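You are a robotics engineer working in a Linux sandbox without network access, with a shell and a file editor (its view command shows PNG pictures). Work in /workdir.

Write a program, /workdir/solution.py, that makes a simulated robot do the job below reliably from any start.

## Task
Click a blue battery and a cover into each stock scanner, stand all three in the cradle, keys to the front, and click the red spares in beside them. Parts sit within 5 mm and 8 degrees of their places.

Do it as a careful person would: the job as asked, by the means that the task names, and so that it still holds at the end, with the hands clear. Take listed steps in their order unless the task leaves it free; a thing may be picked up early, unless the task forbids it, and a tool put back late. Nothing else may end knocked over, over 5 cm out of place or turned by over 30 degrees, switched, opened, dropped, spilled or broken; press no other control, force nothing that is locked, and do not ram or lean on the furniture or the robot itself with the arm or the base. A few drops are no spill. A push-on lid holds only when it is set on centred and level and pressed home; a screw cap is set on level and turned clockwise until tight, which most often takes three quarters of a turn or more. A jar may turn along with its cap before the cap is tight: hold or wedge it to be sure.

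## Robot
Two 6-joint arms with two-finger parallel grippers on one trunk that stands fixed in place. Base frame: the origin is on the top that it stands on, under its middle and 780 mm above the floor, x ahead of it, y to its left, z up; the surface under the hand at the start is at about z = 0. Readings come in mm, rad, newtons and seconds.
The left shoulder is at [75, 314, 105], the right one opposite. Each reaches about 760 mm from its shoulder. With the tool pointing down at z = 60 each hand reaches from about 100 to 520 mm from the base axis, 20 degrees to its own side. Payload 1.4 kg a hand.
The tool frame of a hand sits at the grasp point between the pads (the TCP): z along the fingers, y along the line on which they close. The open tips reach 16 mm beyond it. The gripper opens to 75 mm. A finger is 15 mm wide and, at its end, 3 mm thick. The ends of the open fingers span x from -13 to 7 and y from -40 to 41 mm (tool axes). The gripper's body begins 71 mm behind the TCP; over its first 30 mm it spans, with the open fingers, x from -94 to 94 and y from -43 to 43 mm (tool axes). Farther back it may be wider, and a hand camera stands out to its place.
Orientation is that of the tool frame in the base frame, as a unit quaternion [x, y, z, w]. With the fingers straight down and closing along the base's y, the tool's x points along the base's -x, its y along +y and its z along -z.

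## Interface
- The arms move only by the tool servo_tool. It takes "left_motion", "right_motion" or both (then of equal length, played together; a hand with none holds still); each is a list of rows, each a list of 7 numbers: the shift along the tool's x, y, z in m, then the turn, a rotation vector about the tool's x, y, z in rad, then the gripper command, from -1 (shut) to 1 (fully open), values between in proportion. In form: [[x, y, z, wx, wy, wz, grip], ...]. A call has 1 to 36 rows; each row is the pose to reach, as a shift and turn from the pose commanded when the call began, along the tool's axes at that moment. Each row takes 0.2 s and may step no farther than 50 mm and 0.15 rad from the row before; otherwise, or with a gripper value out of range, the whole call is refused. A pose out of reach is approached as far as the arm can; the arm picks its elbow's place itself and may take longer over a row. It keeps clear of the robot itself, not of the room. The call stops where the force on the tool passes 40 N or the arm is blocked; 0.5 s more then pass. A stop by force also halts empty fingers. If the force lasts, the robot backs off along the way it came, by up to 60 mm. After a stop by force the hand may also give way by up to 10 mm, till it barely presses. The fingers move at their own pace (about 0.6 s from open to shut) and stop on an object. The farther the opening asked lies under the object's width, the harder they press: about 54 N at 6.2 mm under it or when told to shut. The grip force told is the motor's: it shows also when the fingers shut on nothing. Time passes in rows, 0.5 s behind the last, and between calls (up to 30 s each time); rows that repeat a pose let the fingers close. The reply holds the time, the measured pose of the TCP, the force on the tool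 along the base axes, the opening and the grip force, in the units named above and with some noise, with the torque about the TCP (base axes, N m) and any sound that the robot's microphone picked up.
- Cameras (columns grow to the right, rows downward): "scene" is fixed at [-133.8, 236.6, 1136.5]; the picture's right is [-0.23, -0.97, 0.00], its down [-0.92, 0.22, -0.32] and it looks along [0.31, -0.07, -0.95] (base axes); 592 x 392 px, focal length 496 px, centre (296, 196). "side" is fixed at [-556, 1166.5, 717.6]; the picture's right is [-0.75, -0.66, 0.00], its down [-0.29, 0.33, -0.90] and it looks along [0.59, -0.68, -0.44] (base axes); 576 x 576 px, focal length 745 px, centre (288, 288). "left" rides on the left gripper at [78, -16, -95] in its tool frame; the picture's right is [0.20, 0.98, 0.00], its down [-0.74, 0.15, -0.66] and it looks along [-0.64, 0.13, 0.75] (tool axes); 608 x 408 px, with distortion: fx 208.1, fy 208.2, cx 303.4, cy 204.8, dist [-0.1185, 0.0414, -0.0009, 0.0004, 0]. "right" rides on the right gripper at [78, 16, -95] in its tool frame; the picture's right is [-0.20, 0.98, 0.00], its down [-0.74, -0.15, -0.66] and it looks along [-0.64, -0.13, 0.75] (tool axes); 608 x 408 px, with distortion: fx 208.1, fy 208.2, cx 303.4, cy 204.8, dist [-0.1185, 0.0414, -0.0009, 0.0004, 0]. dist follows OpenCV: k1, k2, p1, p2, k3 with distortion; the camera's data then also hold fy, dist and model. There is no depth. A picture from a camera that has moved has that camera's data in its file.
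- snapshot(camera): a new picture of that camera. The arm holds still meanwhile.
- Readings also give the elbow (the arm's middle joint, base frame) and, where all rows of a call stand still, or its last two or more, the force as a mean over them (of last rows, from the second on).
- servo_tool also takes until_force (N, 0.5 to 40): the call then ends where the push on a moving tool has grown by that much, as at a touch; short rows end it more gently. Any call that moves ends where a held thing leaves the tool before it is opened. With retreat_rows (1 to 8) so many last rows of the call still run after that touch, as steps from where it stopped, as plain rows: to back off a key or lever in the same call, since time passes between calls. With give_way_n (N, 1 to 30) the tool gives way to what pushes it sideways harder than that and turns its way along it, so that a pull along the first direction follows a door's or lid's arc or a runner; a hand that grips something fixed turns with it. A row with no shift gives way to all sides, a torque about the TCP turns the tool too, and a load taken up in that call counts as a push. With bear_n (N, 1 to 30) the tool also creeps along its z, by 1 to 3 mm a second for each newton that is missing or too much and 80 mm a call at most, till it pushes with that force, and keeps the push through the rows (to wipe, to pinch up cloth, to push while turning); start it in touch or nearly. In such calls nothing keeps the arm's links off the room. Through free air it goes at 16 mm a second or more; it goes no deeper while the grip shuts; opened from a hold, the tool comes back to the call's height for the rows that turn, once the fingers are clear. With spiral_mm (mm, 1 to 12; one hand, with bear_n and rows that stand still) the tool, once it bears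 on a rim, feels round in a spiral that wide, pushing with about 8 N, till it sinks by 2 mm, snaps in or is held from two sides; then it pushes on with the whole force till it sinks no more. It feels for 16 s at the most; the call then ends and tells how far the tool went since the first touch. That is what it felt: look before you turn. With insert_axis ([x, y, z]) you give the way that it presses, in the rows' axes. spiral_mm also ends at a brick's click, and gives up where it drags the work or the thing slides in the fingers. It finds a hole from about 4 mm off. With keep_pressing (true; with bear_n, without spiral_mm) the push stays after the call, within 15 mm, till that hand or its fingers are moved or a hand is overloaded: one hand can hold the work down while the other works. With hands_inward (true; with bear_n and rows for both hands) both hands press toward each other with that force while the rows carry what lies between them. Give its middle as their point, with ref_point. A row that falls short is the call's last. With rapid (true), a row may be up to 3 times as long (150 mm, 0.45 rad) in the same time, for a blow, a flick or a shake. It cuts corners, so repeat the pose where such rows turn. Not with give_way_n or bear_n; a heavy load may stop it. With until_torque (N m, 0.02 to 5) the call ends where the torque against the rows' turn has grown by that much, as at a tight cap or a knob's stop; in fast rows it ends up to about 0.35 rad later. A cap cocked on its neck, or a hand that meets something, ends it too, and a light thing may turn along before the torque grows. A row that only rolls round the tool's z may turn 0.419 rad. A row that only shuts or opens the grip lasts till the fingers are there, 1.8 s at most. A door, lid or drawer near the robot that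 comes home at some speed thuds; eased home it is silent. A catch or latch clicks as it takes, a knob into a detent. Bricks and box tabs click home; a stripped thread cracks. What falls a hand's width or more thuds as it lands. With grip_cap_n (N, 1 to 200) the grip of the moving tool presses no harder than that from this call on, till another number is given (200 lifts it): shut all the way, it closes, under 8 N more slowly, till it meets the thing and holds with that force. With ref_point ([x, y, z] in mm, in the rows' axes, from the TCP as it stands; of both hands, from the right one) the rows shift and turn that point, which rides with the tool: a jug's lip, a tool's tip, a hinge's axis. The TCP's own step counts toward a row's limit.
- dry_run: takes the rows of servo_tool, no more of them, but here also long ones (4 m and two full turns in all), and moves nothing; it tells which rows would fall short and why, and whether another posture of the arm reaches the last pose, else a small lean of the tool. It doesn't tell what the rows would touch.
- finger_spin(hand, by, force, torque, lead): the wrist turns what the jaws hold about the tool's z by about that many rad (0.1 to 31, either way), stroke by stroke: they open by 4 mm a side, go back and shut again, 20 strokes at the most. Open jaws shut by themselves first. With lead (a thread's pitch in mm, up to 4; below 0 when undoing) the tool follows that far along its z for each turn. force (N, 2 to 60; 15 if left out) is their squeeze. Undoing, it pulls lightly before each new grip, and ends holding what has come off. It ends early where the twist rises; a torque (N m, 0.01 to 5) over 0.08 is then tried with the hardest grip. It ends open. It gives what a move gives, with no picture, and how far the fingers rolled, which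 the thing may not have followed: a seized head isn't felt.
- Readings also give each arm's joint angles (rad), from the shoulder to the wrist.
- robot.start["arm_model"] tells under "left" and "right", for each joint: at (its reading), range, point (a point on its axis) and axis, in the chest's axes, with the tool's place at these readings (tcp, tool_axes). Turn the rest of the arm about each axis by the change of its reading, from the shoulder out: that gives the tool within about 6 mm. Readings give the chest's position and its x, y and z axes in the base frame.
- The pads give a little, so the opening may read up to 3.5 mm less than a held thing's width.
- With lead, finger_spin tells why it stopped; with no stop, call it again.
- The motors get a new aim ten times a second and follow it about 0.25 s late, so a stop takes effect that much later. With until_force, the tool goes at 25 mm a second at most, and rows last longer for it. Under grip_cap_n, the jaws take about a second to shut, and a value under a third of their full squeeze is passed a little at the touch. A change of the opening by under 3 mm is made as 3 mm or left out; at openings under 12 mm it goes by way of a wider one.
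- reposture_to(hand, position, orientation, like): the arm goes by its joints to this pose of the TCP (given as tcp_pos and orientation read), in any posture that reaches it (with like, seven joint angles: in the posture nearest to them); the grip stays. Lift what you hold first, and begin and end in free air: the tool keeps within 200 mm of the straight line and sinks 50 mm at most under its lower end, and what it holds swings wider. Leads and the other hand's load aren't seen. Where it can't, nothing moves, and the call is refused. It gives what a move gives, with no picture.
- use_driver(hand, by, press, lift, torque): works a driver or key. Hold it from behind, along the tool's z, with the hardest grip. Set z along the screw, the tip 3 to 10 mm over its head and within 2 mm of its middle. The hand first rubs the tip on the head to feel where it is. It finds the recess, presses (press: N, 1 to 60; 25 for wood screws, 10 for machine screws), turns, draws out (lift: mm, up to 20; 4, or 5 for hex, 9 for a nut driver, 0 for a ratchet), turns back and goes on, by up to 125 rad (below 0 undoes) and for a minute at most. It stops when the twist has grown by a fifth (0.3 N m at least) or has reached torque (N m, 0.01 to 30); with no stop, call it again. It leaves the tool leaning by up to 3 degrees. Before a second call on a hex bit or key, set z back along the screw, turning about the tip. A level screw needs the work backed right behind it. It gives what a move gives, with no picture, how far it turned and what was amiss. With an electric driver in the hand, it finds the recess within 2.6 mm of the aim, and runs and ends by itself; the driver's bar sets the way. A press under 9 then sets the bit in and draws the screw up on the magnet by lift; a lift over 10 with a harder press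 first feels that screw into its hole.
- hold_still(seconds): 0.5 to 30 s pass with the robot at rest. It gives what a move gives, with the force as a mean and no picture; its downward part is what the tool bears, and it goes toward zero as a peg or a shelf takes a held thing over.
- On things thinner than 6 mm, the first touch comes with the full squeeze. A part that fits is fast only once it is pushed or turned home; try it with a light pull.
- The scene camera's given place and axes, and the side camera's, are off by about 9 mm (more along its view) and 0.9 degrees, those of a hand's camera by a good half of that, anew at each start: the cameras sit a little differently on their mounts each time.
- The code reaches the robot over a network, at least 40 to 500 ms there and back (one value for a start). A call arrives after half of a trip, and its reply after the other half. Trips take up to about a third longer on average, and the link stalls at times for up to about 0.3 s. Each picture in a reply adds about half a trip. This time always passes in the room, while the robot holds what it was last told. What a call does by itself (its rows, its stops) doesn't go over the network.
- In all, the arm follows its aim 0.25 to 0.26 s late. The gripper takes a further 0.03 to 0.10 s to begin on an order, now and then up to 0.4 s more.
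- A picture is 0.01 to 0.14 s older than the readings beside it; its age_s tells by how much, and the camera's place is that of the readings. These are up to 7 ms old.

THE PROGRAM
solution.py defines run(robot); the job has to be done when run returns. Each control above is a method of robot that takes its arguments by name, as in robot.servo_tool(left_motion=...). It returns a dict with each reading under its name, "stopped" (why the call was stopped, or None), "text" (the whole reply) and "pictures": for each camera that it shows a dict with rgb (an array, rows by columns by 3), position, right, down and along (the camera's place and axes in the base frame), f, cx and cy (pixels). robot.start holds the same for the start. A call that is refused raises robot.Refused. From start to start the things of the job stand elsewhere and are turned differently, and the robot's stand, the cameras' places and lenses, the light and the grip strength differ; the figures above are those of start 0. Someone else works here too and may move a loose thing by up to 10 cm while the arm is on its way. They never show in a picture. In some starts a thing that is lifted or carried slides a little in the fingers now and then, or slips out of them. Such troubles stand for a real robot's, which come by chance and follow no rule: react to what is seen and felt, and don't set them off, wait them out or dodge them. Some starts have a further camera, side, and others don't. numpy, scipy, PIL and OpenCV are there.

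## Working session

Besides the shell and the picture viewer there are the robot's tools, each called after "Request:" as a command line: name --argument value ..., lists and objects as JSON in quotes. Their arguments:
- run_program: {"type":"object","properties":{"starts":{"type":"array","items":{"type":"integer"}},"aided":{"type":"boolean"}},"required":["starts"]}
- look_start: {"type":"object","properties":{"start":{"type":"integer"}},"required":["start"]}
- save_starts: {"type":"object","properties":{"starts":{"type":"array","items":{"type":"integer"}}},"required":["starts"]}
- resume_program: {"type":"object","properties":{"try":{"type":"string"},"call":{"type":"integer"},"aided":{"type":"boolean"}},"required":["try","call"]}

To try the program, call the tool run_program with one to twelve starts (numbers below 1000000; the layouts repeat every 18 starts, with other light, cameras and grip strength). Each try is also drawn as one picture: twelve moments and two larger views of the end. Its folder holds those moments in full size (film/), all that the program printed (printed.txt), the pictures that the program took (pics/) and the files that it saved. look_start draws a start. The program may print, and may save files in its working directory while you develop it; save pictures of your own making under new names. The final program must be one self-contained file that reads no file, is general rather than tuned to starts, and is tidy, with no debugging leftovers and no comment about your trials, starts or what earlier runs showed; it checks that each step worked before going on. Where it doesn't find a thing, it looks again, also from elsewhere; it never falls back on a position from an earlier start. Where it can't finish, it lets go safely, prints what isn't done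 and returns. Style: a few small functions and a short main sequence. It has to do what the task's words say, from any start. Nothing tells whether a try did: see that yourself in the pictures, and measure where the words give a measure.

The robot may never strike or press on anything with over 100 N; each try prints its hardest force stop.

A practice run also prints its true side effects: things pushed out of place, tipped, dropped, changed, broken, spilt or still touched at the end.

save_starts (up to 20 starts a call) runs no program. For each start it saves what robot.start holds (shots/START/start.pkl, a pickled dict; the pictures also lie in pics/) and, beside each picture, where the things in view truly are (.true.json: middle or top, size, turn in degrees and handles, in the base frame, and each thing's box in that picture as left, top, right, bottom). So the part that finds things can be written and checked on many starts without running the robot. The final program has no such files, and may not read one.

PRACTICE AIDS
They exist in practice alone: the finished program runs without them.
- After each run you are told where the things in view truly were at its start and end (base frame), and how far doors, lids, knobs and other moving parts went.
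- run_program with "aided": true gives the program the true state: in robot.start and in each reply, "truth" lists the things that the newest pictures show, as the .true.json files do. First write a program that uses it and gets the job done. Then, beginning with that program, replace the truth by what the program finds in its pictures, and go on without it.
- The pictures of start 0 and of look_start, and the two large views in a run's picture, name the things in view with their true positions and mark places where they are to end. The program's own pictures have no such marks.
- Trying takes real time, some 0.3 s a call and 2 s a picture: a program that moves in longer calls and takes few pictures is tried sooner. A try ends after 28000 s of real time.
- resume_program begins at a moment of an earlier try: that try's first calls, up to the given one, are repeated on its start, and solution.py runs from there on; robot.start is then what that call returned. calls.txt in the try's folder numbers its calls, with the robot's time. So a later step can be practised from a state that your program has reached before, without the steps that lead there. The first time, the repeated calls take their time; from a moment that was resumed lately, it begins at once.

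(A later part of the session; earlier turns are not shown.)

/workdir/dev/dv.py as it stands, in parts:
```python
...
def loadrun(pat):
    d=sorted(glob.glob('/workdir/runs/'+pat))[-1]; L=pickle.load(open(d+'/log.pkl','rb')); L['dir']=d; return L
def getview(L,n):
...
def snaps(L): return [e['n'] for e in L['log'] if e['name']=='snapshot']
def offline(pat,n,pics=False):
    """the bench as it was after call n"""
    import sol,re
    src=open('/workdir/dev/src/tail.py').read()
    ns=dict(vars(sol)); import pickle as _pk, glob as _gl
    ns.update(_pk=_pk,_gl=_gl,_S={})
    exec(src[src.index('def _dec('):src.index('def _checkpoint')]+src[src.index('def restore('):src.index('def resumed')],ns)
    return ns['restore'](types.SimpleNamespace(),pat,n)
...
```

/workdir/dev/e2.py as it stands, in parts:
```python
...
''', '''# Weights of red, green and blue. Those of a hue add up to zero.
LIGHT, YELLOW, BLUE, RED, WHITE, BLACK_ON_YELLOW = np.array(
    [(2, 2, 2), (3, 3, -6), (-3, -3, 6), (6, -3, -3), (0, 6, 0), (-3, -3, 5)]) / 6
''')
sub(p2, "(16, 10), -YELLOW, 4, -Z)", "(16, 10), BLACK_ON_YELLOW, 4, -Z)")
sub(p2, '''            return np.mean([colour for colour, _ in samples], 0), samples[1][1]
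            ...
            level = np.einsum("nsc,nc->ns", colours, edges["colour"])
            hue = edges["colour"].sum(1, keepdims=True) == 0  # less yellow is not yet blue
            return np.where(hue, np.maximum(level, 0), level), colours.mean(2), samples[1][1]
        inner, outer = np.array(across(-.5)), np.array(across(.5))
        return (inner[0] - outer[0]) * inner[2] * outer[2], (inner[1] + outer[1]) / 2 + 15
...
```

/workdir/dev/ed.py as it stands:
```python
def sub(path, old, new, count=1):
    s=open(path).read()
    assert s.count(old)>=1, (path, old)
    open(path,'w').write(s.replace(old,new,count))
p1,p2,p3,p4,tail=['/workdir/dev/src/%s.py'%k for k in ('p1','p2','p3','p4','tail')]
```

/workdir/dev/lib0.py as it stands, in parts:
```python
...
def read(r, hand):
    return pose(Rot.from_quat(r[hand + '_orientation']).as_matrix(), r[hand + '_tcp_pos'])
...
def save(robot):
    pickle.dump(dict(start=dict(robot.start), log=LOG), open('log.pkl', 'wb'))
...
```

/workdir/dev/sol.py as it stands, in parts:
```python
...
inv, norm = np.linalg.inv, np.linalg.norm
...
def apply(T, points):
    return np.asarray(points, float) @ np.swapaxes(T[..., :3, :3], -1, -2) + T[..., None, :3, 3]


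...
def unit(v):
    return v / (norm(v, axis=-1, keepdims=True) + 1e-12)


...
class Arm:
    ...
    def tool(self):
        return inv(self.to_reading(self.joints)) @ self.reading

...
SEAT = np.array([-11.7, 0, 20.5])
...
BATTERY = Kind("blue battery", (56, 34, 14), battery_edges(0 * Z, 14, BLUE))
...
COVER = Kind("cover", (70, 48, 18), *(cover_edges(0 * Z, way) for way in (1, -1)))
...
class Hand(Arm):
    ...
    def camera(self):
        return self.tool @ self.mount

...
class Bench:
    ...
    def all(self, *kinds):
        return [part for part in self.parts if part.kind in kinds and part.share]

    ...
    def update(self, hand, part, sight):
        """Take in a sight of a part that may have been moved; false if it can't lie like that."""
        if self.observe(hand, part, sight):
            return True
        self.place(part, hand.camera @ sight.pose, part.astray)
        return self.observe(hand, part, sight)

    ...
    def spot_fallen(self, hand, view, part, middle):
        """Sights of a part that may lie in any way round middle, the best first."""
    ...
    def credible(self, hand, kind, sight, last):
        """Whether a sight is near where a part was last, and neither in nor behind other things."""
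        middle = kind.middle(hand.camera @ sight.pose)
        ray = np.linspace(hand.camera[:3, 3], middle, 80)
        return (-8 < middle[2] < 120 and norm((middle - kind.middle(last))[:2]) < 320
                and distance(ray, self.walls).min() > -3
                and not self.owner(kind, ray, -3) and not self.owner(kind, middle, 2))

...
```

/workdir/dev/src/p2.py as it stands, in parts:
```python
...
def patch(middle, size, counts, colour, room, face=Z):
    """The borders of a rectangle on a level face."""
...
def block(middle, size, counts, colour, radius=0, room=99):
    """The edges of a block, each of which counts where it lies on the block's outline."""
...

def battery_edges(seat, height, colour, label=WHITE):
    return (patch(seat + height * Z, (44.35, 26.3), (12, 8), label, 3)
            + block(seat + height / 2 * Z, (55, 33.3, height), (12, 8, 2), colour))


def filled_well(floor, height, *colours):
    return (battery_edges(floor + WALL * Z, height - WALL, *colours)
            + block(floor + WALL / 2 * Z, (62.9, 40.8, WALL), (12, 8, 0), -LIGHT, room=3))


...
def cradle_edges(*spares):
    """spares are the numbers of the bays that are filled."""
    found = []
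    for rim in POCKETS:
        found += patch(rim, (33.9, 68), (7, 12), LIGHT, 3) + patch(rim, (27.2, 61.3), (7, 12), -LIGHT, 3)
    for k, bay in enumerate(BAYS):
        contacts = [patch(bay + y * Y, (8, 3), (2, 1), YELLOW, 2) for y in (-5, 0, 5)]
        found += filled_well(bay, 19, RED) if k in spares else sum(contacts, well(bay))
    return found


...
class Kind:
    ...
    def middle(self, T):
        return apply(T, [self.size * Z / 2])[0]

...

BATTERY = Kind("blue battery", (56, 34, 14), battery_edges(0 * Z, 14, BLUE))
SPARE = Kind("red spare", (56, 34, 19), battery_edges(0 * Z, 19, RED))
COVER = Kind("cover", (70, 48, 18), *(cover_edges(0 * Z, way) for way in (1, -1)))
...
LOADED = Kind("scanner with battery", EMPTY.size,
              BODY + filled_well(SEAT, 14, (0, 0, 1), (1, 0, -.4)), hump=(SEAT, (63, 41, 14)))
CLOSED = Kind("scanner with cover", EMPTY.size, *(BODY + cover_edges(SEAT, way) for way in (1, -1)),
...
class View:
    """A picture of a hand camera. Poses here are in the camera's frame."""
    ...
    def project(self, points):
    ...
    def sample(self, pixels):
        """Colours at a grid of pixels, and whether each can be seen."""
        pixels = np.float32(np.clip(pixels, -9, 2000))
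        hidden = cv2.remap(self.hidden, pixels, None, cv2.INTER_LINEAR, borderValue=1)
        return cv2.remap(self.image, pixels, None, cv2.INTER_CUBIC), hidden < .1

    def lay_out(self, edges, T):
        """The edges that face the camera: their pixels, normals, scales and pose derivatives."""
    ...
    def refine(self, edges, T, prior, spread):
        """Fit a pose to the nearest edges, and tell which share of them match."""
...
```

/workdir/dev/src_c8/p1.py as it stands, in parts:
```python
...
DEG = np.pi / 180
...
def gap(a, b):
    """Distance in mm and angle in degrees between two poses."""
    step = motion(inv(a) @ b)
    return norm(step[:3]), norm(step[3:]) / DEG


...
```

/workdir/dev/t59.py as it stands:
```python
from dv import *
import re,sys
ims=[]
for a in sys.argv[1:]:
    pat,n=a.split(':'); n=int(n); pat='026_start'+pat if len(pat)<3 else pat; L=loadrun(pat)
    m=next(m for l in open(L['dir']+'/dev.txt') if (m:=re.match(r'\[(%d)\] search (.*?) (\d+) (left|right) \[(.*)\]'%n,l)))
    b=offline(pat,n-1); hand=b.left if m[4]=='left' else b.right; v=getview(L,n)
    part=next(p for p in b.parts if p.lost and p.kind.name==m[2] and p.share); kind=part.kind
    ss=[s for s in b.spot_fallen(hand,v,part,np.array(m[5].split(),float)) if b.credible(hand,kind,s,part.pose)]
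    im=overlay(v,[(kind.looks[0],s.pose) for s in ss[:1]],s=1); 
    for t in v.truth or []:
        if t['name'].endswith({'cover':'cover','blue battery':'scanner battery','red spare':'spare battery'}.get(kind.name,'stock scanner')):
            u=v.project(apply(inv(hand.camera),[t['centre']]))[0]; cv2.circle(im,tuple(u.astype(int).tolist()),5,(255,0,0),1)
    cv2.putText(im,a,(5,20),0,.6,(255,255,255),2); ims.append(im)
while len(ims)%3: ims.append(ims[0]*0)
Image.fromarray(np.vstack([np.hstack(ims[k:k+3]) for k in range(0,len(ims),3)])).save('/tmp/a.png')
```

```bash
cd /workdir/dev && export PYTHONPATH=.:$PYTHONPATH OMP_NUM_THREADS=1 && ls -d src_c* && cat src_c8/p1.py src_c8/p2.py > old8.py && cat > t66.py <<'EOF'
# logged fits replayed with the old and the present code: how much do the results change?
from dv import *
import sys,sol,collections,old8
res=collections.defaultdict(list)
for pat in sys.argv[1:]:
    L=loadrun(pat); fits=[e for e in L['log'] if e['name']=='fit' and e['kind'] not in (None,'CARD') and e['share']>.6]
    views={}
    for e in fits[::2]:
        n=e['pic'][0]
        if n not in views: views={n:getview(L,n)}
        v=views[n]; sp=np.multiply(e['spread'],(1,1,1,DEG,DEG,DEG))
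        a=v.refine(getattr(sol,e['kind']).looks[e['look']],e['T'],e['T0'],sp)
        o=old8.View.__new__(old8.View); vars(o).update(vars(v))
        b=o.refine(getattr(old8,e['kind']).looks[e['look']],e['T'],e['T0'],sp)
        if b.share>.6: res[e['kind']].append((*gap(b.pose,a.pose),a.share-b.share,a.share))
for k,r in res.items():
    r=np.array(r); print(k,len(r),'mm',np.percentile(r[:,0],(50,90,99)),'deg',np.percentile(r[:,1],(50,90,99)),'dshare',np.percentile(r[:,2],(1,10,50,90)))
EOF
(timeout 550 python3 t66.py '026_start19' '026_start22' '026_start25' > /tmp/o1.txt 2>&1 &) ; timeout 550 python3 t66.py '027_start30' '027_start35' '027_start39'; sleep 8; cat /tmp/o1.txt
```

```text
src_c2
src_c3
src_c4
src_c5
src_c6
src_c7
src_c8
EMPTY 90 mm [0.   0.15 1.46] deg [0.   0.23 1.63] dshare [-0.11 -0.03  0.    0.  ]
CRADLE 30 mm [0.03 0.08 0.26] deg [0.03 0.07 0.12] dshare [-0.04 -0.02  0.    0.  ]
BATTERY 121 mm [ 0.25  2.83 12.06] deg [0.29 2.42 8.56] dshare [-0.65 -0.32 -0.09  0.  ]
SPARE 137 mm [0.   0.13 1.29] deg [0.   0.21 2.81] dshare [-0.12 -0.03  0.    0.  ]
COVER 230 mm [0. 0. 0.] deg [0. 0. 0.] dshare [0. 0. 0. 0.]
LOADED 1 mm [0. 0. 0.] deg [0. 0. 0.] dshare [0. 0. 0. 0.]
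CLOSED 155 mm [0.06 0.19 0.39] deg [0.06 0.17 0.54] dshare [-0.13 -0.07  0.    0.01]
EMPTY 95 mm [0.   0.06 0.2 ] deg [0.   0.07 0.33] dshare [-0.06 -0.    0.    0.  ]
CRADLE 28 mm [0.03 0.09 0.34] deg [0.03 0.09 0.14] dshare [-0.05 -0.03 -0.01  0.  ]
BATTERY 88 mm [0.25 1.01 3.72] deg [0.2  1.05 2.34] dshare [-0.51 -0.32 -0.16  0.  ]
SPARE 59 mm [0.   0.11 0.18] deg [0.   0.14 0.48] dshare [-0.07 -0.04  0.    0.  ]
COVER 206 mm [0. 0. 0.] deg [0. 0. 0.] dshare [0. 0. 0. 0.]
CLOSED 253 mm [0.05 0.21 1.33] deg [0.06 0.25 1.14] dshare [-0.07 -0.02  0.    0.02]
```

```bash
cd /workdir/dev && export PYTHONPATH=.:$PYTHONPATH OMP_NUM_THREADS=1 && cat > t67.py <<'EOF'
from dv import *
import sys,sol,old8
ims=[]
for pat in sys.argv[1:]:
    L=loadrun(pat); fits=[e for e in L['log'] if e['name']=='fit' and e['kind']=='BATTERY' and e['share']>.8]
    for e in fits[::len(fits)//4][:4]:
        n=e['pic'][0]; v=getview(L,n); sp=np.multiply(e['spread'],(1,1,1,DEG,DEG,DEG))
        a=v.refine(BATTERY.looks[0],e['T'],e['T0'],sp)
        ed,px,nr,_,_=v.lay_out(BATTERY.looks[0],e['T']); k=ed['outline']
        i=v.sample((px-2*nr)[None])[0][0][k]; o=v.sample((px+2*nr)[None])[0][0][k]
        print(pat[-2:],n,'%.2f -> %.2f'%(e['share'],a.share),'in',np.median(i,0).round(),'out',np.median(o,0).round(),'blue in',np.percentile(i@BLUE,(10,50,90)).round(),'out',np.percentile(o@BLUE,(10,50,90)).round())
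        c=px.mean(0).astype(int); im=cv2.getRectSubPix(v.raw,(130,100),tuple(map(float,c))); ims.append(cv2.resize(im,None,fx=2.5,fy=2.5,interpolation=cv2.INTER_CUBIC))
Image.fromarray(np.vstack([np.hstack(ims[k:k+4]) for k in range(0,len(ims),4)])).save('/tmp/a.png')
EOF
timeout 300 python3 t67.py 026_start19 027_start33 027_start35
```

```text
19 11 1.00 -> 1.00 in [ 39.  62. 109.] out [49. 55. 58.] blue in [38. 55. 68.] out [ 5.  6. 10.]
19 164 0.94 -> 0.94 in [31. 49. 89.] out [56. 62. 66.] blue in [36. 49. 63.] out [ 3.  7. 11.]
19 196 0.97 -> 0.97 in [26. 41. 75.] out [44. 48. 52.] blue in [36. 41. 61.] out [ 3.  6. 10.]
19 222 0.88 -> 0.88 in [34. 51. 91.] out [47. 53. 57.] blue in [ 4. 48. 62.] out [ 1.  5. 10.]
33 15 1.00 -> 1.00 in [ 39.  59. 104.] out [48. 53. 56.] blue in [42. 53. 58.] out [6. 7. 9.]
33 265 0.93 -> 0.93 in [ 33.  54. 102.] out [83. 79. 70.] blue in [25. 55. 62.] out [-11.  -8.  -1.]
33 342 0.97 -> 0.97 in [21. 38. 74.] out [45. 50. 53.] blue in [36. 44. 64.] out [3. 6. 9.]
33 478 0.89 -> 1.00 in [45. 43. 62.] out [127.  98.  34.] blue in [-2. 23. 39.] out [-95. -80. -20.]
35 11 1.00 -> 1.00 in [ 43.  73. 139.] out [45. 56. 66.] blue in [74. 78. 86.] out [13. 16. 18.]
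35 167 0.93 -> 0.75 in [35. 41. 51.] out [69. 70. 54.] blue in [-7. 23. 70.] out [-80.  -5.  24.]
35 207 0.93 -> 0.69 in [33. 36. 38.] out [20. 21. 22.] blue in [-12.  18.  66.] out [-50.  -1.  12.]
35 246 0.83 -> 0.81 in [27. 50. 97.] out [52. 63. 70.] blue in [14. 54. 64.] out [ 6. 12. 14.]
```

View /tmp/a.png

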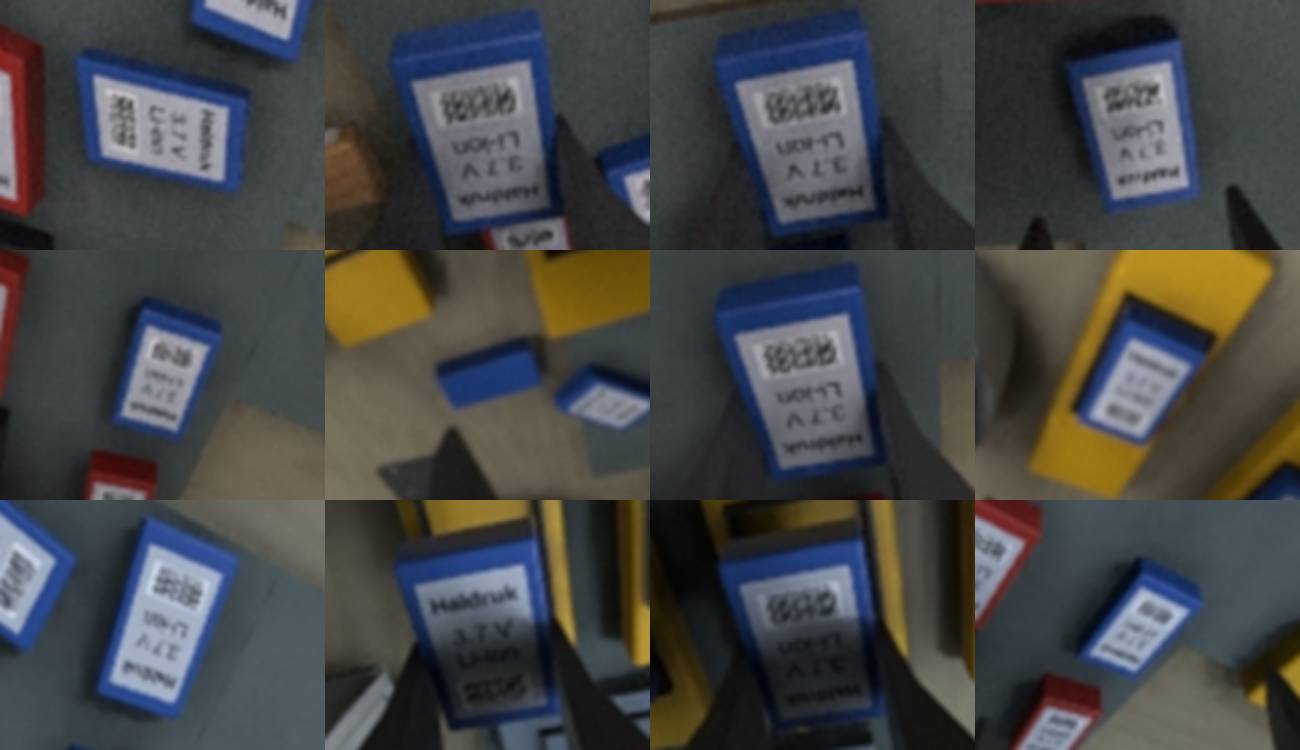

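```bash
cd /workdir/dev && export PYTHONPATH=.:$PYTHONPATH OMP_NUM_THREADS=1 && cat > e3.py <<'EOF'
from ed import *
sub(p2, '''            hue = edges["colour"].sum(1, keepdims=True) == 0  # less yellow is not yet blue
            return np.where(hue, np.maximum(level, 0), level), colours.mean(2), samples[1][1]
''', '''            level[(level < 0) & (edges["colour"] == BLUE).all(1)[:, None]] = 0
            return level, colours.mean(2), samples[1][1]
''')
sub(p2, "WHITE, BLACK_ON_YELLOW =", "WHITE, NOT_YELLOW =")
sub(p2, "(16, 10), BLACK_ON_YELLOW, 4, -Z)", "(16, 10), NOT_YELLOW, 4, -Z)")
sub(p2, "(0, 6, 0), (-3, -3, 5)]) / 6", "(0, 6, 0), (-3, -3, 5.9)]) / 6")
sub(p2, '''def battery_edges(seat, height, colour, label=WHITE):
    return (patch(seat + height * Z, (44.35, 26.3), (12, 8), label, 3)
            + block(seat + height / 2 * Z, (55, 33.3, height), (12, 8, 2), colour))
''', '''def battery_edges(seat, height, sides, ends, label=WHITE):
    body = seat + height / 2 * Z, (55, 33.3, height)
    return (patch(seat + height * Z, (44.35, 26.3), (12, 8), label, 3)
            + block(*body, (12, 0, 0), sides) + block(*body, (0, 8, 2), ends))
''')
sub(p2, "filled_well(bay, 19, RED)", "filled_well(bay, 19, RED, RED)")
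sub(p2, "battery_edges(0 * Z, 14, BLUE)", "battery_edges(0 * Z, 14, BLUE, NOT_YELLOW)")
sub(p2, "battery_edges(0 * Z, 19, RED)", "battery_edges(0 * Z, 19, RED, RED)")
sub(p2, "filled_well(SEAT, 14, (0, 0, 1), (1, 0, -.4))", "filled_well(SEAT, 14, Z, Z, (1, 0, -.4))")
EOF
python3 e3.py; cat > t63.py <<'EOF'
# fallen battery fits: old and new code
from dv import *
import re,sys,sol,old8
for pat in sys.argv[1:]:
    L=loadrun(pat); c=0
    for l in open(L['dir']+'/dev.txt'):
        m=re.match(r'\[(\d+)\] search (blue battery) (\d+) (left|right) \[(.*)\]',l)
        if not m or int(m[3])>3: continue
        c+=1
        if c>14: break
        n=int(m[1]); b=offline(pat,n-1); hand=b.left if m[4]=='left' else b.right; v=getview(L,n)
        part=next(p for p in b.parts if p.lost and p.kind.name==m[2] and p.share); out=[]
        aim=np.array(m[5].split(),float); ts=[t for t in v.truth or [] if t['name']=='scanner battery']
        o=old8.View.__new__(old8.View); vars(o).update(vars(v))
        for view,kind in ((o,old8.BATTERY),(v,BATTERY)):
            part.kind=kind; ss=b.spot_fallen(hand,view,part,aim); part.kind=BATTERY
            ok=[s for s in ss if b.credible(hand,BATTERY,s,part.pose)]
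            if not ok or not ts: out.append('-'); continue
            s=ok[0]; T=hand.camera@s.pose; cc=kind.middle(T); t=min(ts,key=lambda t:norm(t['centre']-cc))
            out.append('%.2f %d d%s t%.0f/%s z%d'%(s.share,s.support,(cc-t['centre']).round().astype(int).tolist(),np.arccos(T[2,2])/DEG,t['tilt'],t['centre'][2]))
        print(pat[-2:],n,hand.side[0],*('%-42s'%o for o in out),flush=True)
EOF
(timeout 550 python3 t66.py '026_start19' '026_start22' '026_start25' '027_start30' '027_start35' '027_start39' > /tmp/o1.txt 2>&1 &) ; timeout 550 python3 t63.py 027_start33 026_start23 027_start34 027_start40; cat /tmp/o1.txt
```

```text
33 146 l 0.83 56 d[9, 10, 14] t14/0 z28             0.92 74 d[10, 5, 15] t19/0 z28            
33 148 l 0.69 46 d[12, -1, -1] t4/0 z28             0.75 64 d[9, 1, 5] t0/0 z28               
33 150 l 0.81 62 d[3, 10, 16] t7/0 z28              0.75 62 d[6, 4, 8] t2/0 z28               
33 155 r 0.72 60 d[9, -10, 12] t7/0 z28             0.90 74 d[11, -3, 2] t7/0 z28             
33 172 l 0.75 50 d[9, 7, 13] t2/0 z28               0.75 54 d[9, 3, 9] t1/0 z28               
33 174 l 0.75 60 d[9, 3, 11] t3/0 z28               0.75 64 d[9, 3, 9] t5/0 z28               
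33 193 l 0.75 62 d[5, 4, 13] t6/0 z28               0.75 64 d[8, -2, 6] t2/0 z28              
33 195 l 0.75 62 d[1, 7, 19] t7/0 z28               0.75 62 d[7, 1, 8] t1/0 z28               
33 214 l 0.84 70 d[3, 8, 13] t8/0 z28               0.75 64 d[6, 2, 3] t1/0 z28               
33 216 l 0.84 60 d[0, 7, 14] t7/0 z28               0.75 62 d[5, 3, 6] t2/0 z28               
33 233 l 0.65 44 d[16, 10, 20] t12/0 z28            0.75 62 d[7, 1, 6] t3/0 z28               
33 235 l 0.66 54 d[6, 7, 12] t9/0 z28               0.75 56 d[6, 3, 7] t3/0 z28               
33 259 r -                                          -                                         
33 261 r -                                          -                                         
23 114 r 0.73 40 d[5, -2, 3] t1/0 z28               0.75 60 d[2, -6, 8] t3/0 z28              
23 116 r 0.75 60 d[3, -3, 7] t2/0 z28               0.87 70 d[3, 9, -3] t10/0 z28             
23 124 l 0.67 48 d[1, 20, 27] t8/0 z28              0.75 56 d[2, 0, 5] t1/0 z28               
23 126 l 0.75 46 d[2, 4, 10] t2/0 z28               0.75 58 d[2, 0, 6] t2/0 z28               
23 269 l 0.75 52 d[-12, 3, 15] t4/0 z35             0.78 66 d[3, -4, 3] t2/0 z36              
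23 273 r 0.67 50 d[1, -9, 8] t8/0 z36               0.75 52 d[6, 1, -1] t3/0 z36              
23 277 l 0.84 58 d[7, -6, 0] t2/0 z36               0.88 72 d[5, -6, 1] t2/0 z36              
23 279 l 0.87 68 d[-7, 8, 19] t8/0 z35              0.75 62 d[2, -2, 7] t4/0 z36              
23 288 l 0.88 68 d[-11, 11, 20] t5/0 z36            0.75 56 d[-3, -7, 2] t3/0 z36             
23 293 r 0.75 62 d[3, -1, -2] t4/0 z36              0.69 50 d[-2, -27, 26] t9/0 z35           
34 170 l 0.75 42 d[14, 0, 4] t1/0 z28               0.73 40 d[13, 5, 9] t3/0 z28              
34 172 l 0.78 56 d[4, 15, 20] t7/0 z28              0.78 54 d[13, -5, -1] t1/0 z28            
34 181 l 0.81 60 d[17, 14, 22] t8/0 z28             0.69 38 d[11, 2, 6] t3/0 z28              
34 183 l 0.87 70 d[18, 16, 27] t10/0 z28            0.75 58 d[9, -2, -1] t3/0 z28             
34 206 l 0.75 58 d[-1, 9, 16] t6/0 z28              0.78 58 d[9, -3, 4] t1/0 z28              
34 211 r 0.69 52 d[16, -13, 16] t9/0 z28            0.75 64 d[18, -1, 4] t2/0 z28             
34 213 r 0.87 68 d[9, -12, 20] t9/0 z28             0.75 50 d[19, 6, 1] t13/0 z28             
34 217 l 0.94 78 d[10, -5, -1] t3/0 z28             0.96 78 d[10, -5, -1] t3/0 z28            
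34 237 l 0.81 70 d[13, -4, -2] t2/0 z28             0.81 68 d[12, -3, -1] t1/0 z28            
34 239 l 0.75 66 d[11, 0, 3] t1/0 z28               0.75 64 d[11, -1, 1] t0/0 z28             
40 181 l 0.94 76 d[0, -5, -1] t18/5 z30             0.75 66 d[-1, -1, -1] t5/5 z30            
40 183 l 0.75 66 d[-7, -6, -3] t6/5 z30             0.78 60 d[-7, -8, -6] t5/5 z30            
40 279 r 0.94 76 d[4, 3, 2] t0/0 z35                0.71 52 d[4, 3, 2] t1/0 z35               
40 283 l 0.96 48 d[-1, 3, 5] t2/0 z35               0.85 42 d[-2, 4, 6] t4/0 z35              
40 285 l 0.88 72 d[-16, 7, 23] t13/0 z27            0.67 42 d[-20, 9, 29] t13/0 z27           
40 293 l 0.83 66 d[0, 14, 24] t8/0 z27              0.88 60 d[-1, -5, 0] t5/0 z35             
40 298 r 0.88 38 d[9, 1, -4] t173/0 z35             -                                         
40 468 r 0.96 80 d[13, 2, -11] t3/0 z15             0.88 72 d[11, 1, -8] t1/0 z15             
40 470 r 0.88 72 d[6, 1, -4] t1/0 z15               0.90 74 d[6, 1, -3] t1/0 z15              
40 488 r 0.96 80 d[8, 0, -4] t3/0 z15               0.96 80 d[8, 0, -3] t2/0 z15              
40 490 r 0.75 66 d[11, 4, -10] t5/0 z15             0.84 64 d[7, 1, -5] t2/0 z15              
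EMPTY 185 mm [0. 0. 0.] deg [0. 0. 0.] dshare [0. 0. 0. 0.]
CRADLE 58 mm [0. 0. 0.] deg [0. 0. 0.] dshare [0. 0. 0. 0.]
BATTERY 209 mm [0.09 0.91 6.9 ] deg [0.14 1.23 5.27] dshare [-0.56 -0.04  0.    0.03]
SPARE 196 mm [0. 0. 0.] deg [0. 0. 0.] dshare [0. 0. 0. 0.]
COVER 436 mm [0. 0. 0.] deg [0. 0. 0.] dshare [0. 0. 0. 0.]
CLOSED 408 mm [0.01 0.04 0.09] deg [0.02 0.08 0.14] dshare [-0.02 -0.01  0.    0.01]
LOADED 1 mm [0. 0. 0.] deg [0. 0. 0.] dshare [0. 0. 0. 0.]
```

```bash
cd /workdir/dev && export PYTHONPATH=.:$PYTHONPATH OMP_NUM_THREADS=1 && grep -E "INJECTED|DROP|search|best|FOUND|TROUBLE|STEP" ../runs/027_start31/dev.txt | sed -n '/INJECTED cover/,$p' | cut -c1-130 | head -70
```

```text
[316] INJECTED cover [123.9   8.7  55.6]
[317] TROUBLE the cover is not in the fingers
[317] DROP right cover [126.2  17.2  70.5]
[319] STEP fit
[324] search cover 0 left [126.2  17.2  15. ]
[324]   best 0.83 64 [126.4   4.2  29.7] [-10.5  -2.   99.4]
[329] search cover 1 right [126.4   4.2  29.7]
[329]   best 0.95 50 [129.7  11.3  29.5] [  -1.1    2.  -100. ]
[332] search cover 2 left [129.7  11.3  29.5]
[332]   best 0.78 38 [124.9   6.6  34.3] [ -7.4  -4.  -99.6]
[332] FOUND cover [127.1  11.   31.1] [  -2.8   -0.5 -100. ] {'name': 'battery cover', 'centre': [129.0, 12.0, 32.0], 'size': [48.
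[367] search cover 0 right [ 194.7 -151.1   41. ]
[367]   best 0.89 56 [ 194.6 -151.4   38.5] [100.   -2.4  -1. ]
[369] search cover 1 right [ 194.6 -151.4   38.5]
[369]   best 0.87 54 [ 197.  -151.1   36.6] [100.   -1.9   0.3]
[369] FOUND cover [ 196.4 -151.2   37.5] [100.   -2.   -0.6] {'name': 'battery cover', 'centre': [199.0, -147.0, 43.0], 'size': [4
[410] INJECTED cover [212.4  -4.7 116.9]
[411] TROUBLE the cover is not in the fingers
[411] DROP right cover [209.2  -2.9 118.8]
[413] STEP fit
[416] search cover 0 right [209.2  -2.9  15. ]
[416]   best 0.77 39 [240.6  12.3  49.9] [-66.9 -74.3   2.6]
[420] search cover 1 left [240.6  12.3  49.9]
[420]   best 0.78 36 [291.2 111.7  25.3] [-38.3 -67.9  62.6]
[422] search cover 2 left [291.2 111.7  25.3]
[422]   best 0.88 42 [288.8 148.3  27.8] [-45.4 -65.9  59.9]
[422] FOUND cover [289.6 115.   26.3] [-38.6 -68.6  61.7] {'name': 'battery cover', 'centre': [270.0, -41.0, 45.0], 'size': [48.0,
[438] search cover 0 right [344.3 -20.8  15. ]
[438]   best 0.70 34 [ 434.6 -158.3   32.8] [ -2.9 -17.3 -98.4]
[440] search cover 1 right [ 434.6 -158.3   32.8]
[440]   best 0.75 34 [ 427.6 -165.1   31.8] [ -1.7 -99.6  -8.4]
[442] search cover 2 right [ 427.6 -165.1   31.8]
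[442]   best 0.78 36 [ 434.9 -171.5   25.5] [-16.1   0.2 -98.7]
[444] search cover 3 right [ 434.9 -171.5   25.5]
[444]   best 0.81 40 [ 450.9 -249.4   30.1] [-14.4   2.7 -98.9]
[446] search cover 4 right [ 450.9 -249.4   30.1]
[446]   best 0.72 34 [ 443.6 -254.6   38.4] [-24.8   0.7 -96.9]
[446] FOUND cover [ 450.2 -250.1   32. ] [-16.7   1.7 -98.6] {'name': 'battery cover', 'centre': [469.0, -245.0, 17.0], 'size': [4
[467] INJECTED cover [ 219.9 -230.9  127.4]
[468] TROUBLE the cover is not in the fingers
[468] DROP right cover [ 218.5 -228.   129.1]
[470] STEP fit
[473] search cover 0 right [ 218.5 -228.    41. ]
[473]   best 0.79 60 [ 212.3 -253.9   12.4] [  2.7  -0.3 100. ]
[475] search cover 1 right [ 212.3 -253.9   12.4]
[475]   best 0.76 60 [ 210.8 -253.7   10.1] [ 2.4 -2.1 99.9]
[475] FOUND cover [ 212.1 -253.    11.4] [  2.3  -1.2 100. ] {'name': 'battery cover', 'centre': [223.0, -248.0, 17.0], 'size': [4
[522] TROUBLE the scanner with battery is not where it was
[522] STEP fit
[571] STEP fit
[574] TROUBLE the cover cannot be picked up
[575] STEP fit
[598] INJECTED cover [223.6   1.2 103.1]
[599] TROUBLE the cover is not in the fingers
[599] DROP right cover [185.6  -2.1 105.8]
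[601] STEP fit
[604] search cover 0 right [185.6  -2.1  15. ]
[604]   best 0.88 38 [258.9  71.9  39.3] [ 72.6 -23.9 -64.4]
[608] search cover 1 left [258.9  71.9  39.3]
[610] search cover 2 left [173.4  19.   15. ]
[612] search cover 3 left [197.2   5.5  15. ]
[612]   best 0.94 48 [161.1  16.7  46. ] [-88.7  11.2 -44.9]
[614] search cover 4 left [161.1  16.7  46. ]
[614]   best 0.65 33 [138.2  24.8  51.5] [21.6 83.6 50.4]
[616] search cover 5 left [138.2  24.8  51.5]
[616]   best 0.75 36 [150.   20.9  62.9] [-35.   79.7  49.1]
[621] search cover 6 right [150.   20.9  62.9]
[626] search cover 7 left [134.   8.  15.]
[630] search cover 8 right [253.6  25.9  15. ]
[634] search cover 9 left [177.2  51.9  15. ]
```

```bash
cd /workdir/dev && export PYTHONPATH=.:$PYTHONPATH OMP_NUM_THREADS=1 && rm -f /tmp/a.png && timeout 500 python3 t59.py 027_start31:329 027_start31:416 027_start31:420 027_start31:422 027_start31:438 027_start31:604 027_start31:612 027_start31:614 027_start31:616
```

```text
(no output)
```

View /tmp/a.png

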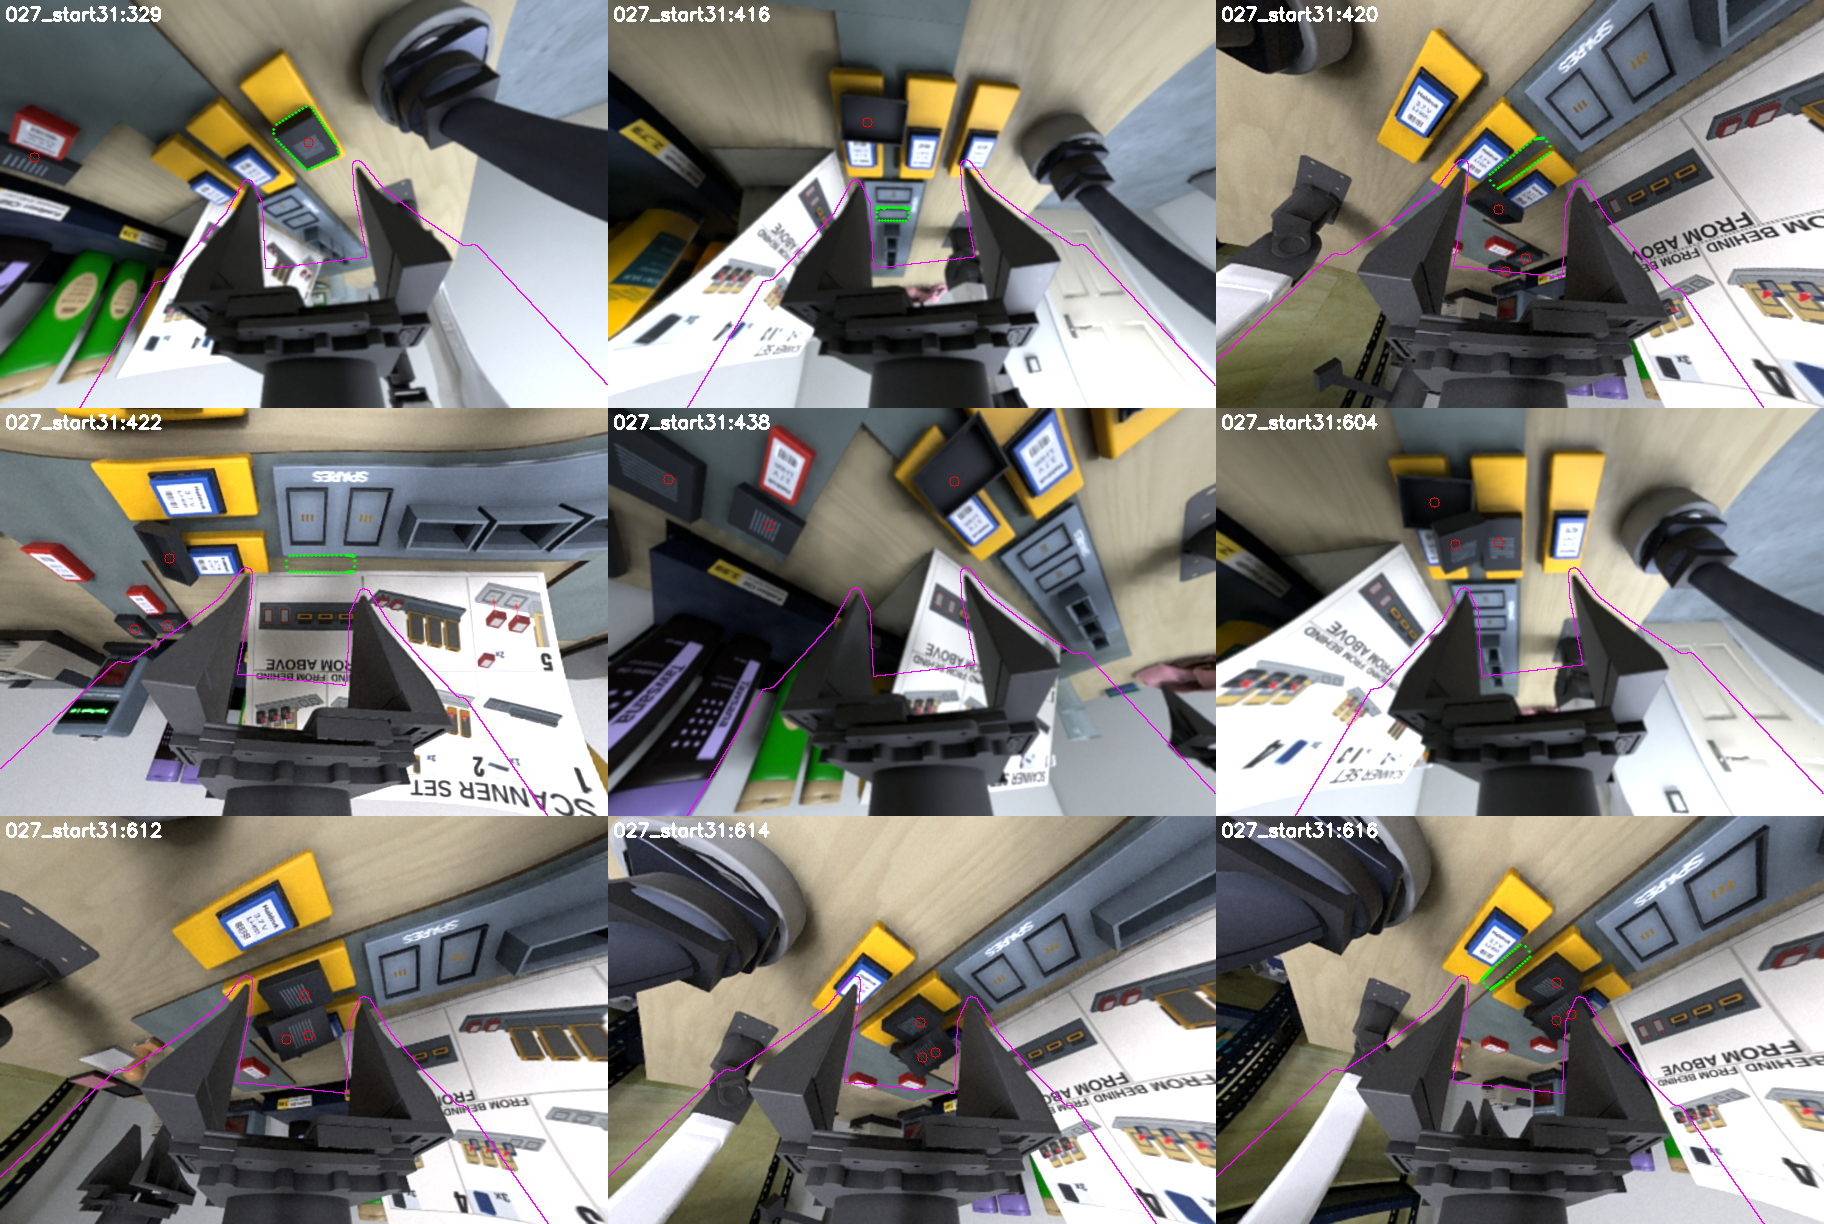

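```bash
cd /workdir/dev && export PYTHONPATH=.:$PYTHONPATH OMP_NUM_THREADS=1 && cat > t68.py <<'EOF'
# interior colours of logged cover fits, true and false
from dv import *
import re,sys,sol
rows=[]
inner=(COVER.hull-(0,0,9))*.75+(0,0,9)
for d in sorted(glob.glob('/workdir/runs/02[4-7]*')):
    L=loadrun(d.split('/')[-1]); fits=[e for e in L['log'] if e['name']=='fit' and e['kind']=='COVER' and e['share']>.55]
    ns=sorted({int(m[1]) for l in open(d+'/dev.txt') if (m:=re.match(r'\[(\d+)\] +(search cover|note cover|locate cover)',l))})
    for n in ns:
        if n not in snaps(L): continue
        v=getview(L,n); cam=v.tool@v.mount; ts=[np.array(t['centre']) for t in v.truth or [] if t['name']=='battery cover']
        free=v.image[v.hidden==0].mean(1); ref=np.percentile(free,(10,50)); done=[]
        for e in sorted((e for e in fits if e['pic'][0]==n),key=lambda e:-e['share']):
            c=COVER.middle(cam@e['T'])
            if any(norm(c-o)<15 for o in done): continue
            done.append(c); ray=unit(c-cam[:3,3])
            off=min([norm(np.cross(t-cam[:3,3],ray)) for t in ts]+[99])
            col,ok=v.sample(v.project(apply(e['T'],inner))[None]); col=col[0][ok[0]]
            if len(col)<6: continue
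            rows.append((int(d[-2:].strip('t')),n,off,e['share'],np.percentile(col.max(1),70),np.percentile(np.ptp(col,axis=1),70),*ref))
r=np.array(rows); np.save('/tmp/cov.npy',r)
for name,k in (('true',r[:,2]<18),('false',r[:,2]>40)):
    q=(0,1,5,25,50,75,95,99,100); a=r[k]; print(name,k.sum())
    print('  max',np.percentile(a[:,4],q)); print('  ptp',np.percentile(a[:,5],q)); print('  /p10',np.percentile(a[:,4]/a[:,6],q)); print('  /p50',np.percentile(a[:,4]/a[:,7],q)); print('  sat',np.percentile(a[:,5]/a[:,4],q))
EOF
timeout 560 python3 t68.py
```

```text
true 557
  max [14.56 17.96 23.37 35.23 42.33 49.22 62.2  71.01 86.12]
  ptp [ 1.7   2.35  4.01  6.28  8.63 10.78 13.38 15.41 16.86]
  /p10 [ 0.33  0.55  0.76  1.19  1.72  2.67  3.54  4.93 12.91]
  /p50 [0.18 0.24 0.29 0.46 0.56 0.63 0.83 1.01 1.59]
  sat [0.07 0.1  0.12 0.16 0.2  0.24 0.28 0.3  0.38]
false 512
  max [  1.73   7.91  15.3   50.15  69.51  90.13 135.22 166.27 180.56]
  ptp [ 0.47  1.81  2.67  9.54 19.82 42.27 73.98 87.64 91.47]
  /p10 [ 0.17  0.36  0.69  1.68  2.49  3.75  5.74  9.74 13.61]
  /p50 [0.03 0.12 0.21 0.6  0.83 1.12 1.68 2.07 2.62]
  sat [0.02 0.02 0.08 0.2  0.29 0.55 0.86 0.91 0.95]
```

```bash
cd /workdir/dev && export PYTHONPATH=.:$PYTHONPATH OMP_NUM_THREADS=1 && python3 - <<'EOF'
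s=open('t68.py').read()
s=s.replace("*ref))","*ref,np.percentile(col@YELLOW,70),np.percentile(col@YELLOW,30),stripes(v,e['T']),(cam@e['T'])[2,2],min(v.truth,key=lambda t:norm(t['centre']-c)+99*(t['name']!='battery cover')).get('tilt',0) if v.truth else 0))")
s=s.replace("rows=[]","""rows=[]
def stripes(v,T):
    up=inv(T)[2,3]>9; z=18 if up else 0
    g=lambda xs:v.sample(v.project(apply(T,[(x,y,z) for x in xs for y in (-9,-3,3,9)]))[None])[0][0].mean()
    return g(np.linspace(-9,9,10))/g((-26,-22,22,26))""")
s=s[:s.index("for name,k in")]+"""
q=(0,1,5,25,50,75,95,99,100)
for name,k in (('true',r[:,2]<18),('false',r[:,2]>40)):
    a=r[k]; print(name,k.sum()); print('  y70',np.percentile(a[:,8],q)); print('  y30',np.percentile(a[:,9],q))
    print('  pass',np.mean((a[:,4]<80)&(a[:,8]<3)),np.mean((a[:,4]<72)&(a[:,8]<3)))
a=r[r[:,2]<12]
print('upright',np.percentile(a[a[:,12]<25][:,10],q)); print('upside down',(a[:,12]>150).sum(),np.percentile(a[a[:,12]>150][:,10],q))
print(a[a[:,4]>68][:,[0,1,3,4,7]].round(1).tolist())
"""
open('t68.py','w').write(s)
EOF
timeout 560 python3 t68.py
```

```text
true 557
  y70 [-13.42 -10.81  -9.76  -7.25  -5.79  -3.48  -1.04   3.47  11.16]
  y30 [-14.66 -12.13 -11.1   -8.87  -7.03  -5.03  -3.02  -1.65  -1.03]
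  pass 0.9820466786355476 0.9784560143626571
false 512
  y70 [-62.18 -50.45 -28.08  -4.51   3.75  14.7   54.29  66.82  78.21]
  y30 [-78.33 -71.04 -53.27 -14.98  -3.29   1.52  11.51  19.02  48.24]
  pass 0.248046875 0.224609375
upright [0.92 1.02 1.24 1.54 1.61 1.66 1.77 1.83 2.61]
upside down 13 [0.66 0.7  0.84 1.1  1.28 1.39 1.57 1.71 1.74]
[[10.0, 12.0, 0.9, 69.8, 91.6], [10.0, 14.0, 0.9, 68.1, 114.9], [10.0, 14.0, 0.8, 70.5, 114.9], [18.0, 402.0, 0.7, 82.9, 93.5], [18.0, 520.0, 0.7, 86.1, 102.9], [18.0, 523.0, 0.9, 80.6, 116.1], [18.0, 541.0, 0.7, 78.2, 78.1], [38.0, 807.0, 0.9, 70.0, 82.4]]
```

```bash
cd /workdir/dev && export PYTHONPATH=.:$PYTHONPATH OMP_NUM_THREADS=1 && grep -E "INJECTED|DROP|FOUND|TROUBLE|STEP|snap|touch \[|pressed|spiral \[|take " ../runs/027_start36/dev.txt | sed -n '/STEP add_spare/,$p' | sed -E "s/\{'name.*'centre': (\[[^]]*\]).*/true \1/" | cut -c1-170 | head -50; echo; grep -h -E "^\[[0-9]+\] (touch|spiral) \[" ../runs/02[67]*/dev.txt | wc -l; cat t56.py | head -30
```

```text
[634] STEP add_spare
[634] take right red spare [   0.    0.   27. -180.    0.    0.] 45.00000000000001
[670] touch [-0.9  0.1  0.6  0.3 -0.3 -0.2]
[671]     right t=1157 {'bear_n': 14} p [243.2, 115.8, 44.4] F [-0.9, 2.1, 14.0] w 33.3 | heard: snap
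[671] pressed [ 0.1 -0.5 -2.5  0.7 -1.  -0.1]
[674] STEP add_spare
[674] take right red spare [  0.    0.   28.8 107.3 107.3 -33.8] 67.0
[704] INJECTED red spare [249.3 184.4  38.1]
[705] TROUBLE the red spare is not in the fingers
[705] DROP right red spare [249.1 185.3  37.3]
[707] STEP add_spare
[714] FOUND red spare [247.6 181.5  28.8] [  2.2   1.  100. ] true [243.0, 182.0, 31.0]
[714] take right red spare [  0.    0.   28.8 107.3 107.3 -33.8] 67.0
[718] TROUBLE the red spare is not where it was
[718] STEP add_spare
[722] TROUBLE the left arm was stopped: stopped in row 8 (left hand): the force on the tool passed its limit at 42 N (the readings are from after the stop); the commanded
[722] STEP add_spare
[732] FOUND red spare [265.2 150.5  28.4] [ -1.6  -2.3 100. ] true [260.0, 151.0, 30.0]
[732] take right red spare [   0.     0.    28.8 -107.3  107.3   33.8] 67.0
[745] TROUBLE the red spare is not in the fingers
[745] DROP right red spare [266.5 150.6  64.2]
[747] STEP add_spare
[753] FOUND red spare [265.7 154.5  30.4] [-0.9 14.  99. ] true [260.0, 155.0, 32.0]
[753] take right red spare [   0.     0.    29.1 -102.8  102.8   39.5] 67.0
[769] INJECTED red spare [265.7 154.4  65.9]
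[770] TROUBLE the red spare is not in the fingers
[770] DROP right red spare [266.3 153.   63.3]
[772] STEP add_spare
[777] FOUND red spare [264.3 152.8  29.9] [ -2.9  -0.6 100. ] true [260.0, 151.0, 31.0]
[777] take right red spare [   0.     0.    29.1 -102.8  102.8   39.5] 67.0
[807]     right t=1457 {} p [244.3, 192.7, 65.6] F [-1.4, -4.4, 14.1] w 55.0 | heard: snap
[818] touch [ 2.8 15.  20.9  4.1 -0.7  0.3]
[819] spiral [-2.8 16.6 20.9  5.3 -1.3  1. ]
[822] STEP clear_away

420
import re,glob,numpy as np
np.set_printoptions(suppress=True,precision=1,linewidth=200)
vec=lambda s: np.array([float(x) for x in re.search(r'\[([^\[\]]*)\]\s*$',s).group(1).split()])
out=[]
for d in sorted(glob.glob('/workdir/runs/02[56]*')):
    cur=None; kind=None; true=None
    for l in open(d+'/dev.txt'):
        if ' TRUE ' in l:
            kind=l.split('TRUE ')[1].split(' true')[0]; true=np.array([float(x) for x in re.search(r'true-est \[(.*?)\]',l).group(1).split()])
        if '] over ' in l: cur=dict(d=d[-11:],n=l.split(']')[0][1:],kind=kind,true=true,over=vec(l),ev=[]); out.append(cur)
        elif cur is not None:
            if '] touch ' in l: cur['touch']=vec(l)
            elif '] spiral ' in l: cur['ev'].append('sp%.0f'%vec(l)[2])
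            elif '] pressed ' in l: cur['ev'].append('pr%.0f'%vec(l)[2])
            elif 'heard: snap' in l: cur['ev'].append('SNAP')
            elif 'STEP' in l: cur=None
for k in ('blue battery','red spare','cover'):
    cs=[c for c in out if c['kind']==k and 'touch' in c]
    easy=[c for c in cs if 'SNAP' in c['ev'][:1] and c['touch'][2]<2.5]
    print(k,len(cs),'easy',len(easy),'drift sd',np.std([c['touch'][:3]-c['over'][:3] for c in cs],0),'mean',np.mean([c['touch'][:3] for c in easy],0),'true-est',np.mean([c['true'] for c in cs],0),np.std([c['true'] for c in cs],0))
    if k!='cover':
      for c in cs:
        if not any(c is e for e in easy): print('  ',c['d'],c['n'],c['over'][:3],c['touch'][:3],c['true'],' '.join(c['ev']))
cs=[c for c in out if c['kind']=='cover' and 'touch' in c]
import collections
print(collections.Counter(' '.join(re.sub(r'-?\d+','',e) for e in c['ev']) for c in cs))
```

```bash
cd /workdir/dev && for d in ../runs/02[5-7]*; do awk -v d=$(basename $d) '/INJECTED/{inj=1} /\] take /{t=$1} /TROUBLE .* not in the fingers/{n=$1} /DROP/{ if(!inj) print d, "take",t, $0; inj=0 }' $d/dev.txt; done | grep -v -E "start3[37]" | cut -c1-120
```

```text
025_start0 take [404] [436] DROP left scanner with cover [250.5 408.  150.1]
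025_start0 take [463] [478] DROP right scanner with cover [235.6  30.5 127.9]
025_start0 take [517] [557] DROP left scanner with cover [254.6 302.7 206.9]
025_start10 take [79] [92] DROP left empty scanner [358.2 627.1  49.5]
025_start8 take [131] [147] DROP right blue battery [ 239.7 -238.    11.3]
025_start8 take [227] [240] DROP right blue battery [ 301.1 -105.    68.6]
026_start18 take [36] [49] DROP left empty scanner [211.1   2.7  66.9]
026_start18 take [259] [271] DROP right blue battery [ 295.7 -172.6   47.6]
026_start18 take [278] [292] DROP right blue battery [203.2 -41.   94.2]
026_start19 take [690] [705] DROP right red spare [238.7 128.9 105.6]
026_start23 take [89] [109] DROP right blue battery [131.1  -1.4  74.1]
026_start23 take [718] [743] DROP right red spare [247.9 180.6  51.8]
026_start25 take [117] [165] DROP right blue battery [152.    1.9  75.3]
026_start25 take [646] [685] DROP left scanner with cover [262.3 252.5 150.2]
026_start26 take [167] [181] DROP right blue battery [ 243.9 -105.5   75.9]
026_start26 take [316] [381] DROP right cover [142.5  11.1  69.4]
026_start26 take [567] [580] DROP right scanner with cover [221.3   5.9  94.5]
026_start29 take [11] [29] DROP left empty scanner [243.5 528.3  78.4]
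026_start29 take [646] [660] DROP right red spare [ 370.7 -175.6   52.6]
027_start34 take [183] [200] DROP right blue battery [141.3  14.4  50.8]
027_start35 take [15] [32] DROP left empty scanner [239.3 479.4  96. ]
027_start35 take [222] [239] DROP right blue battery [ 290.9 -163.4   44.9]
027_start35 take [279] [319] DROP right cover [151.   11.7  90.2]
027_start36 take [732] [745] DROP right red spare [266.5 150.6  64.2]
027_start39 take [197] [211] DROP right blue battery [192.5 -31.9  90.8]
027_start40 take [17] [33] DROP left empty scanner [227.1  19.6  72.5]
027_start40 take [152] [174] DROP right blue battery [136.    3.3  73.4]
027_start40 take [470] [483] DROP right blue battery [ 283.  -138.8   47.6]
027_start41 take [249] [264] DROP right blue battery [208.3  11.7  51.4]
```

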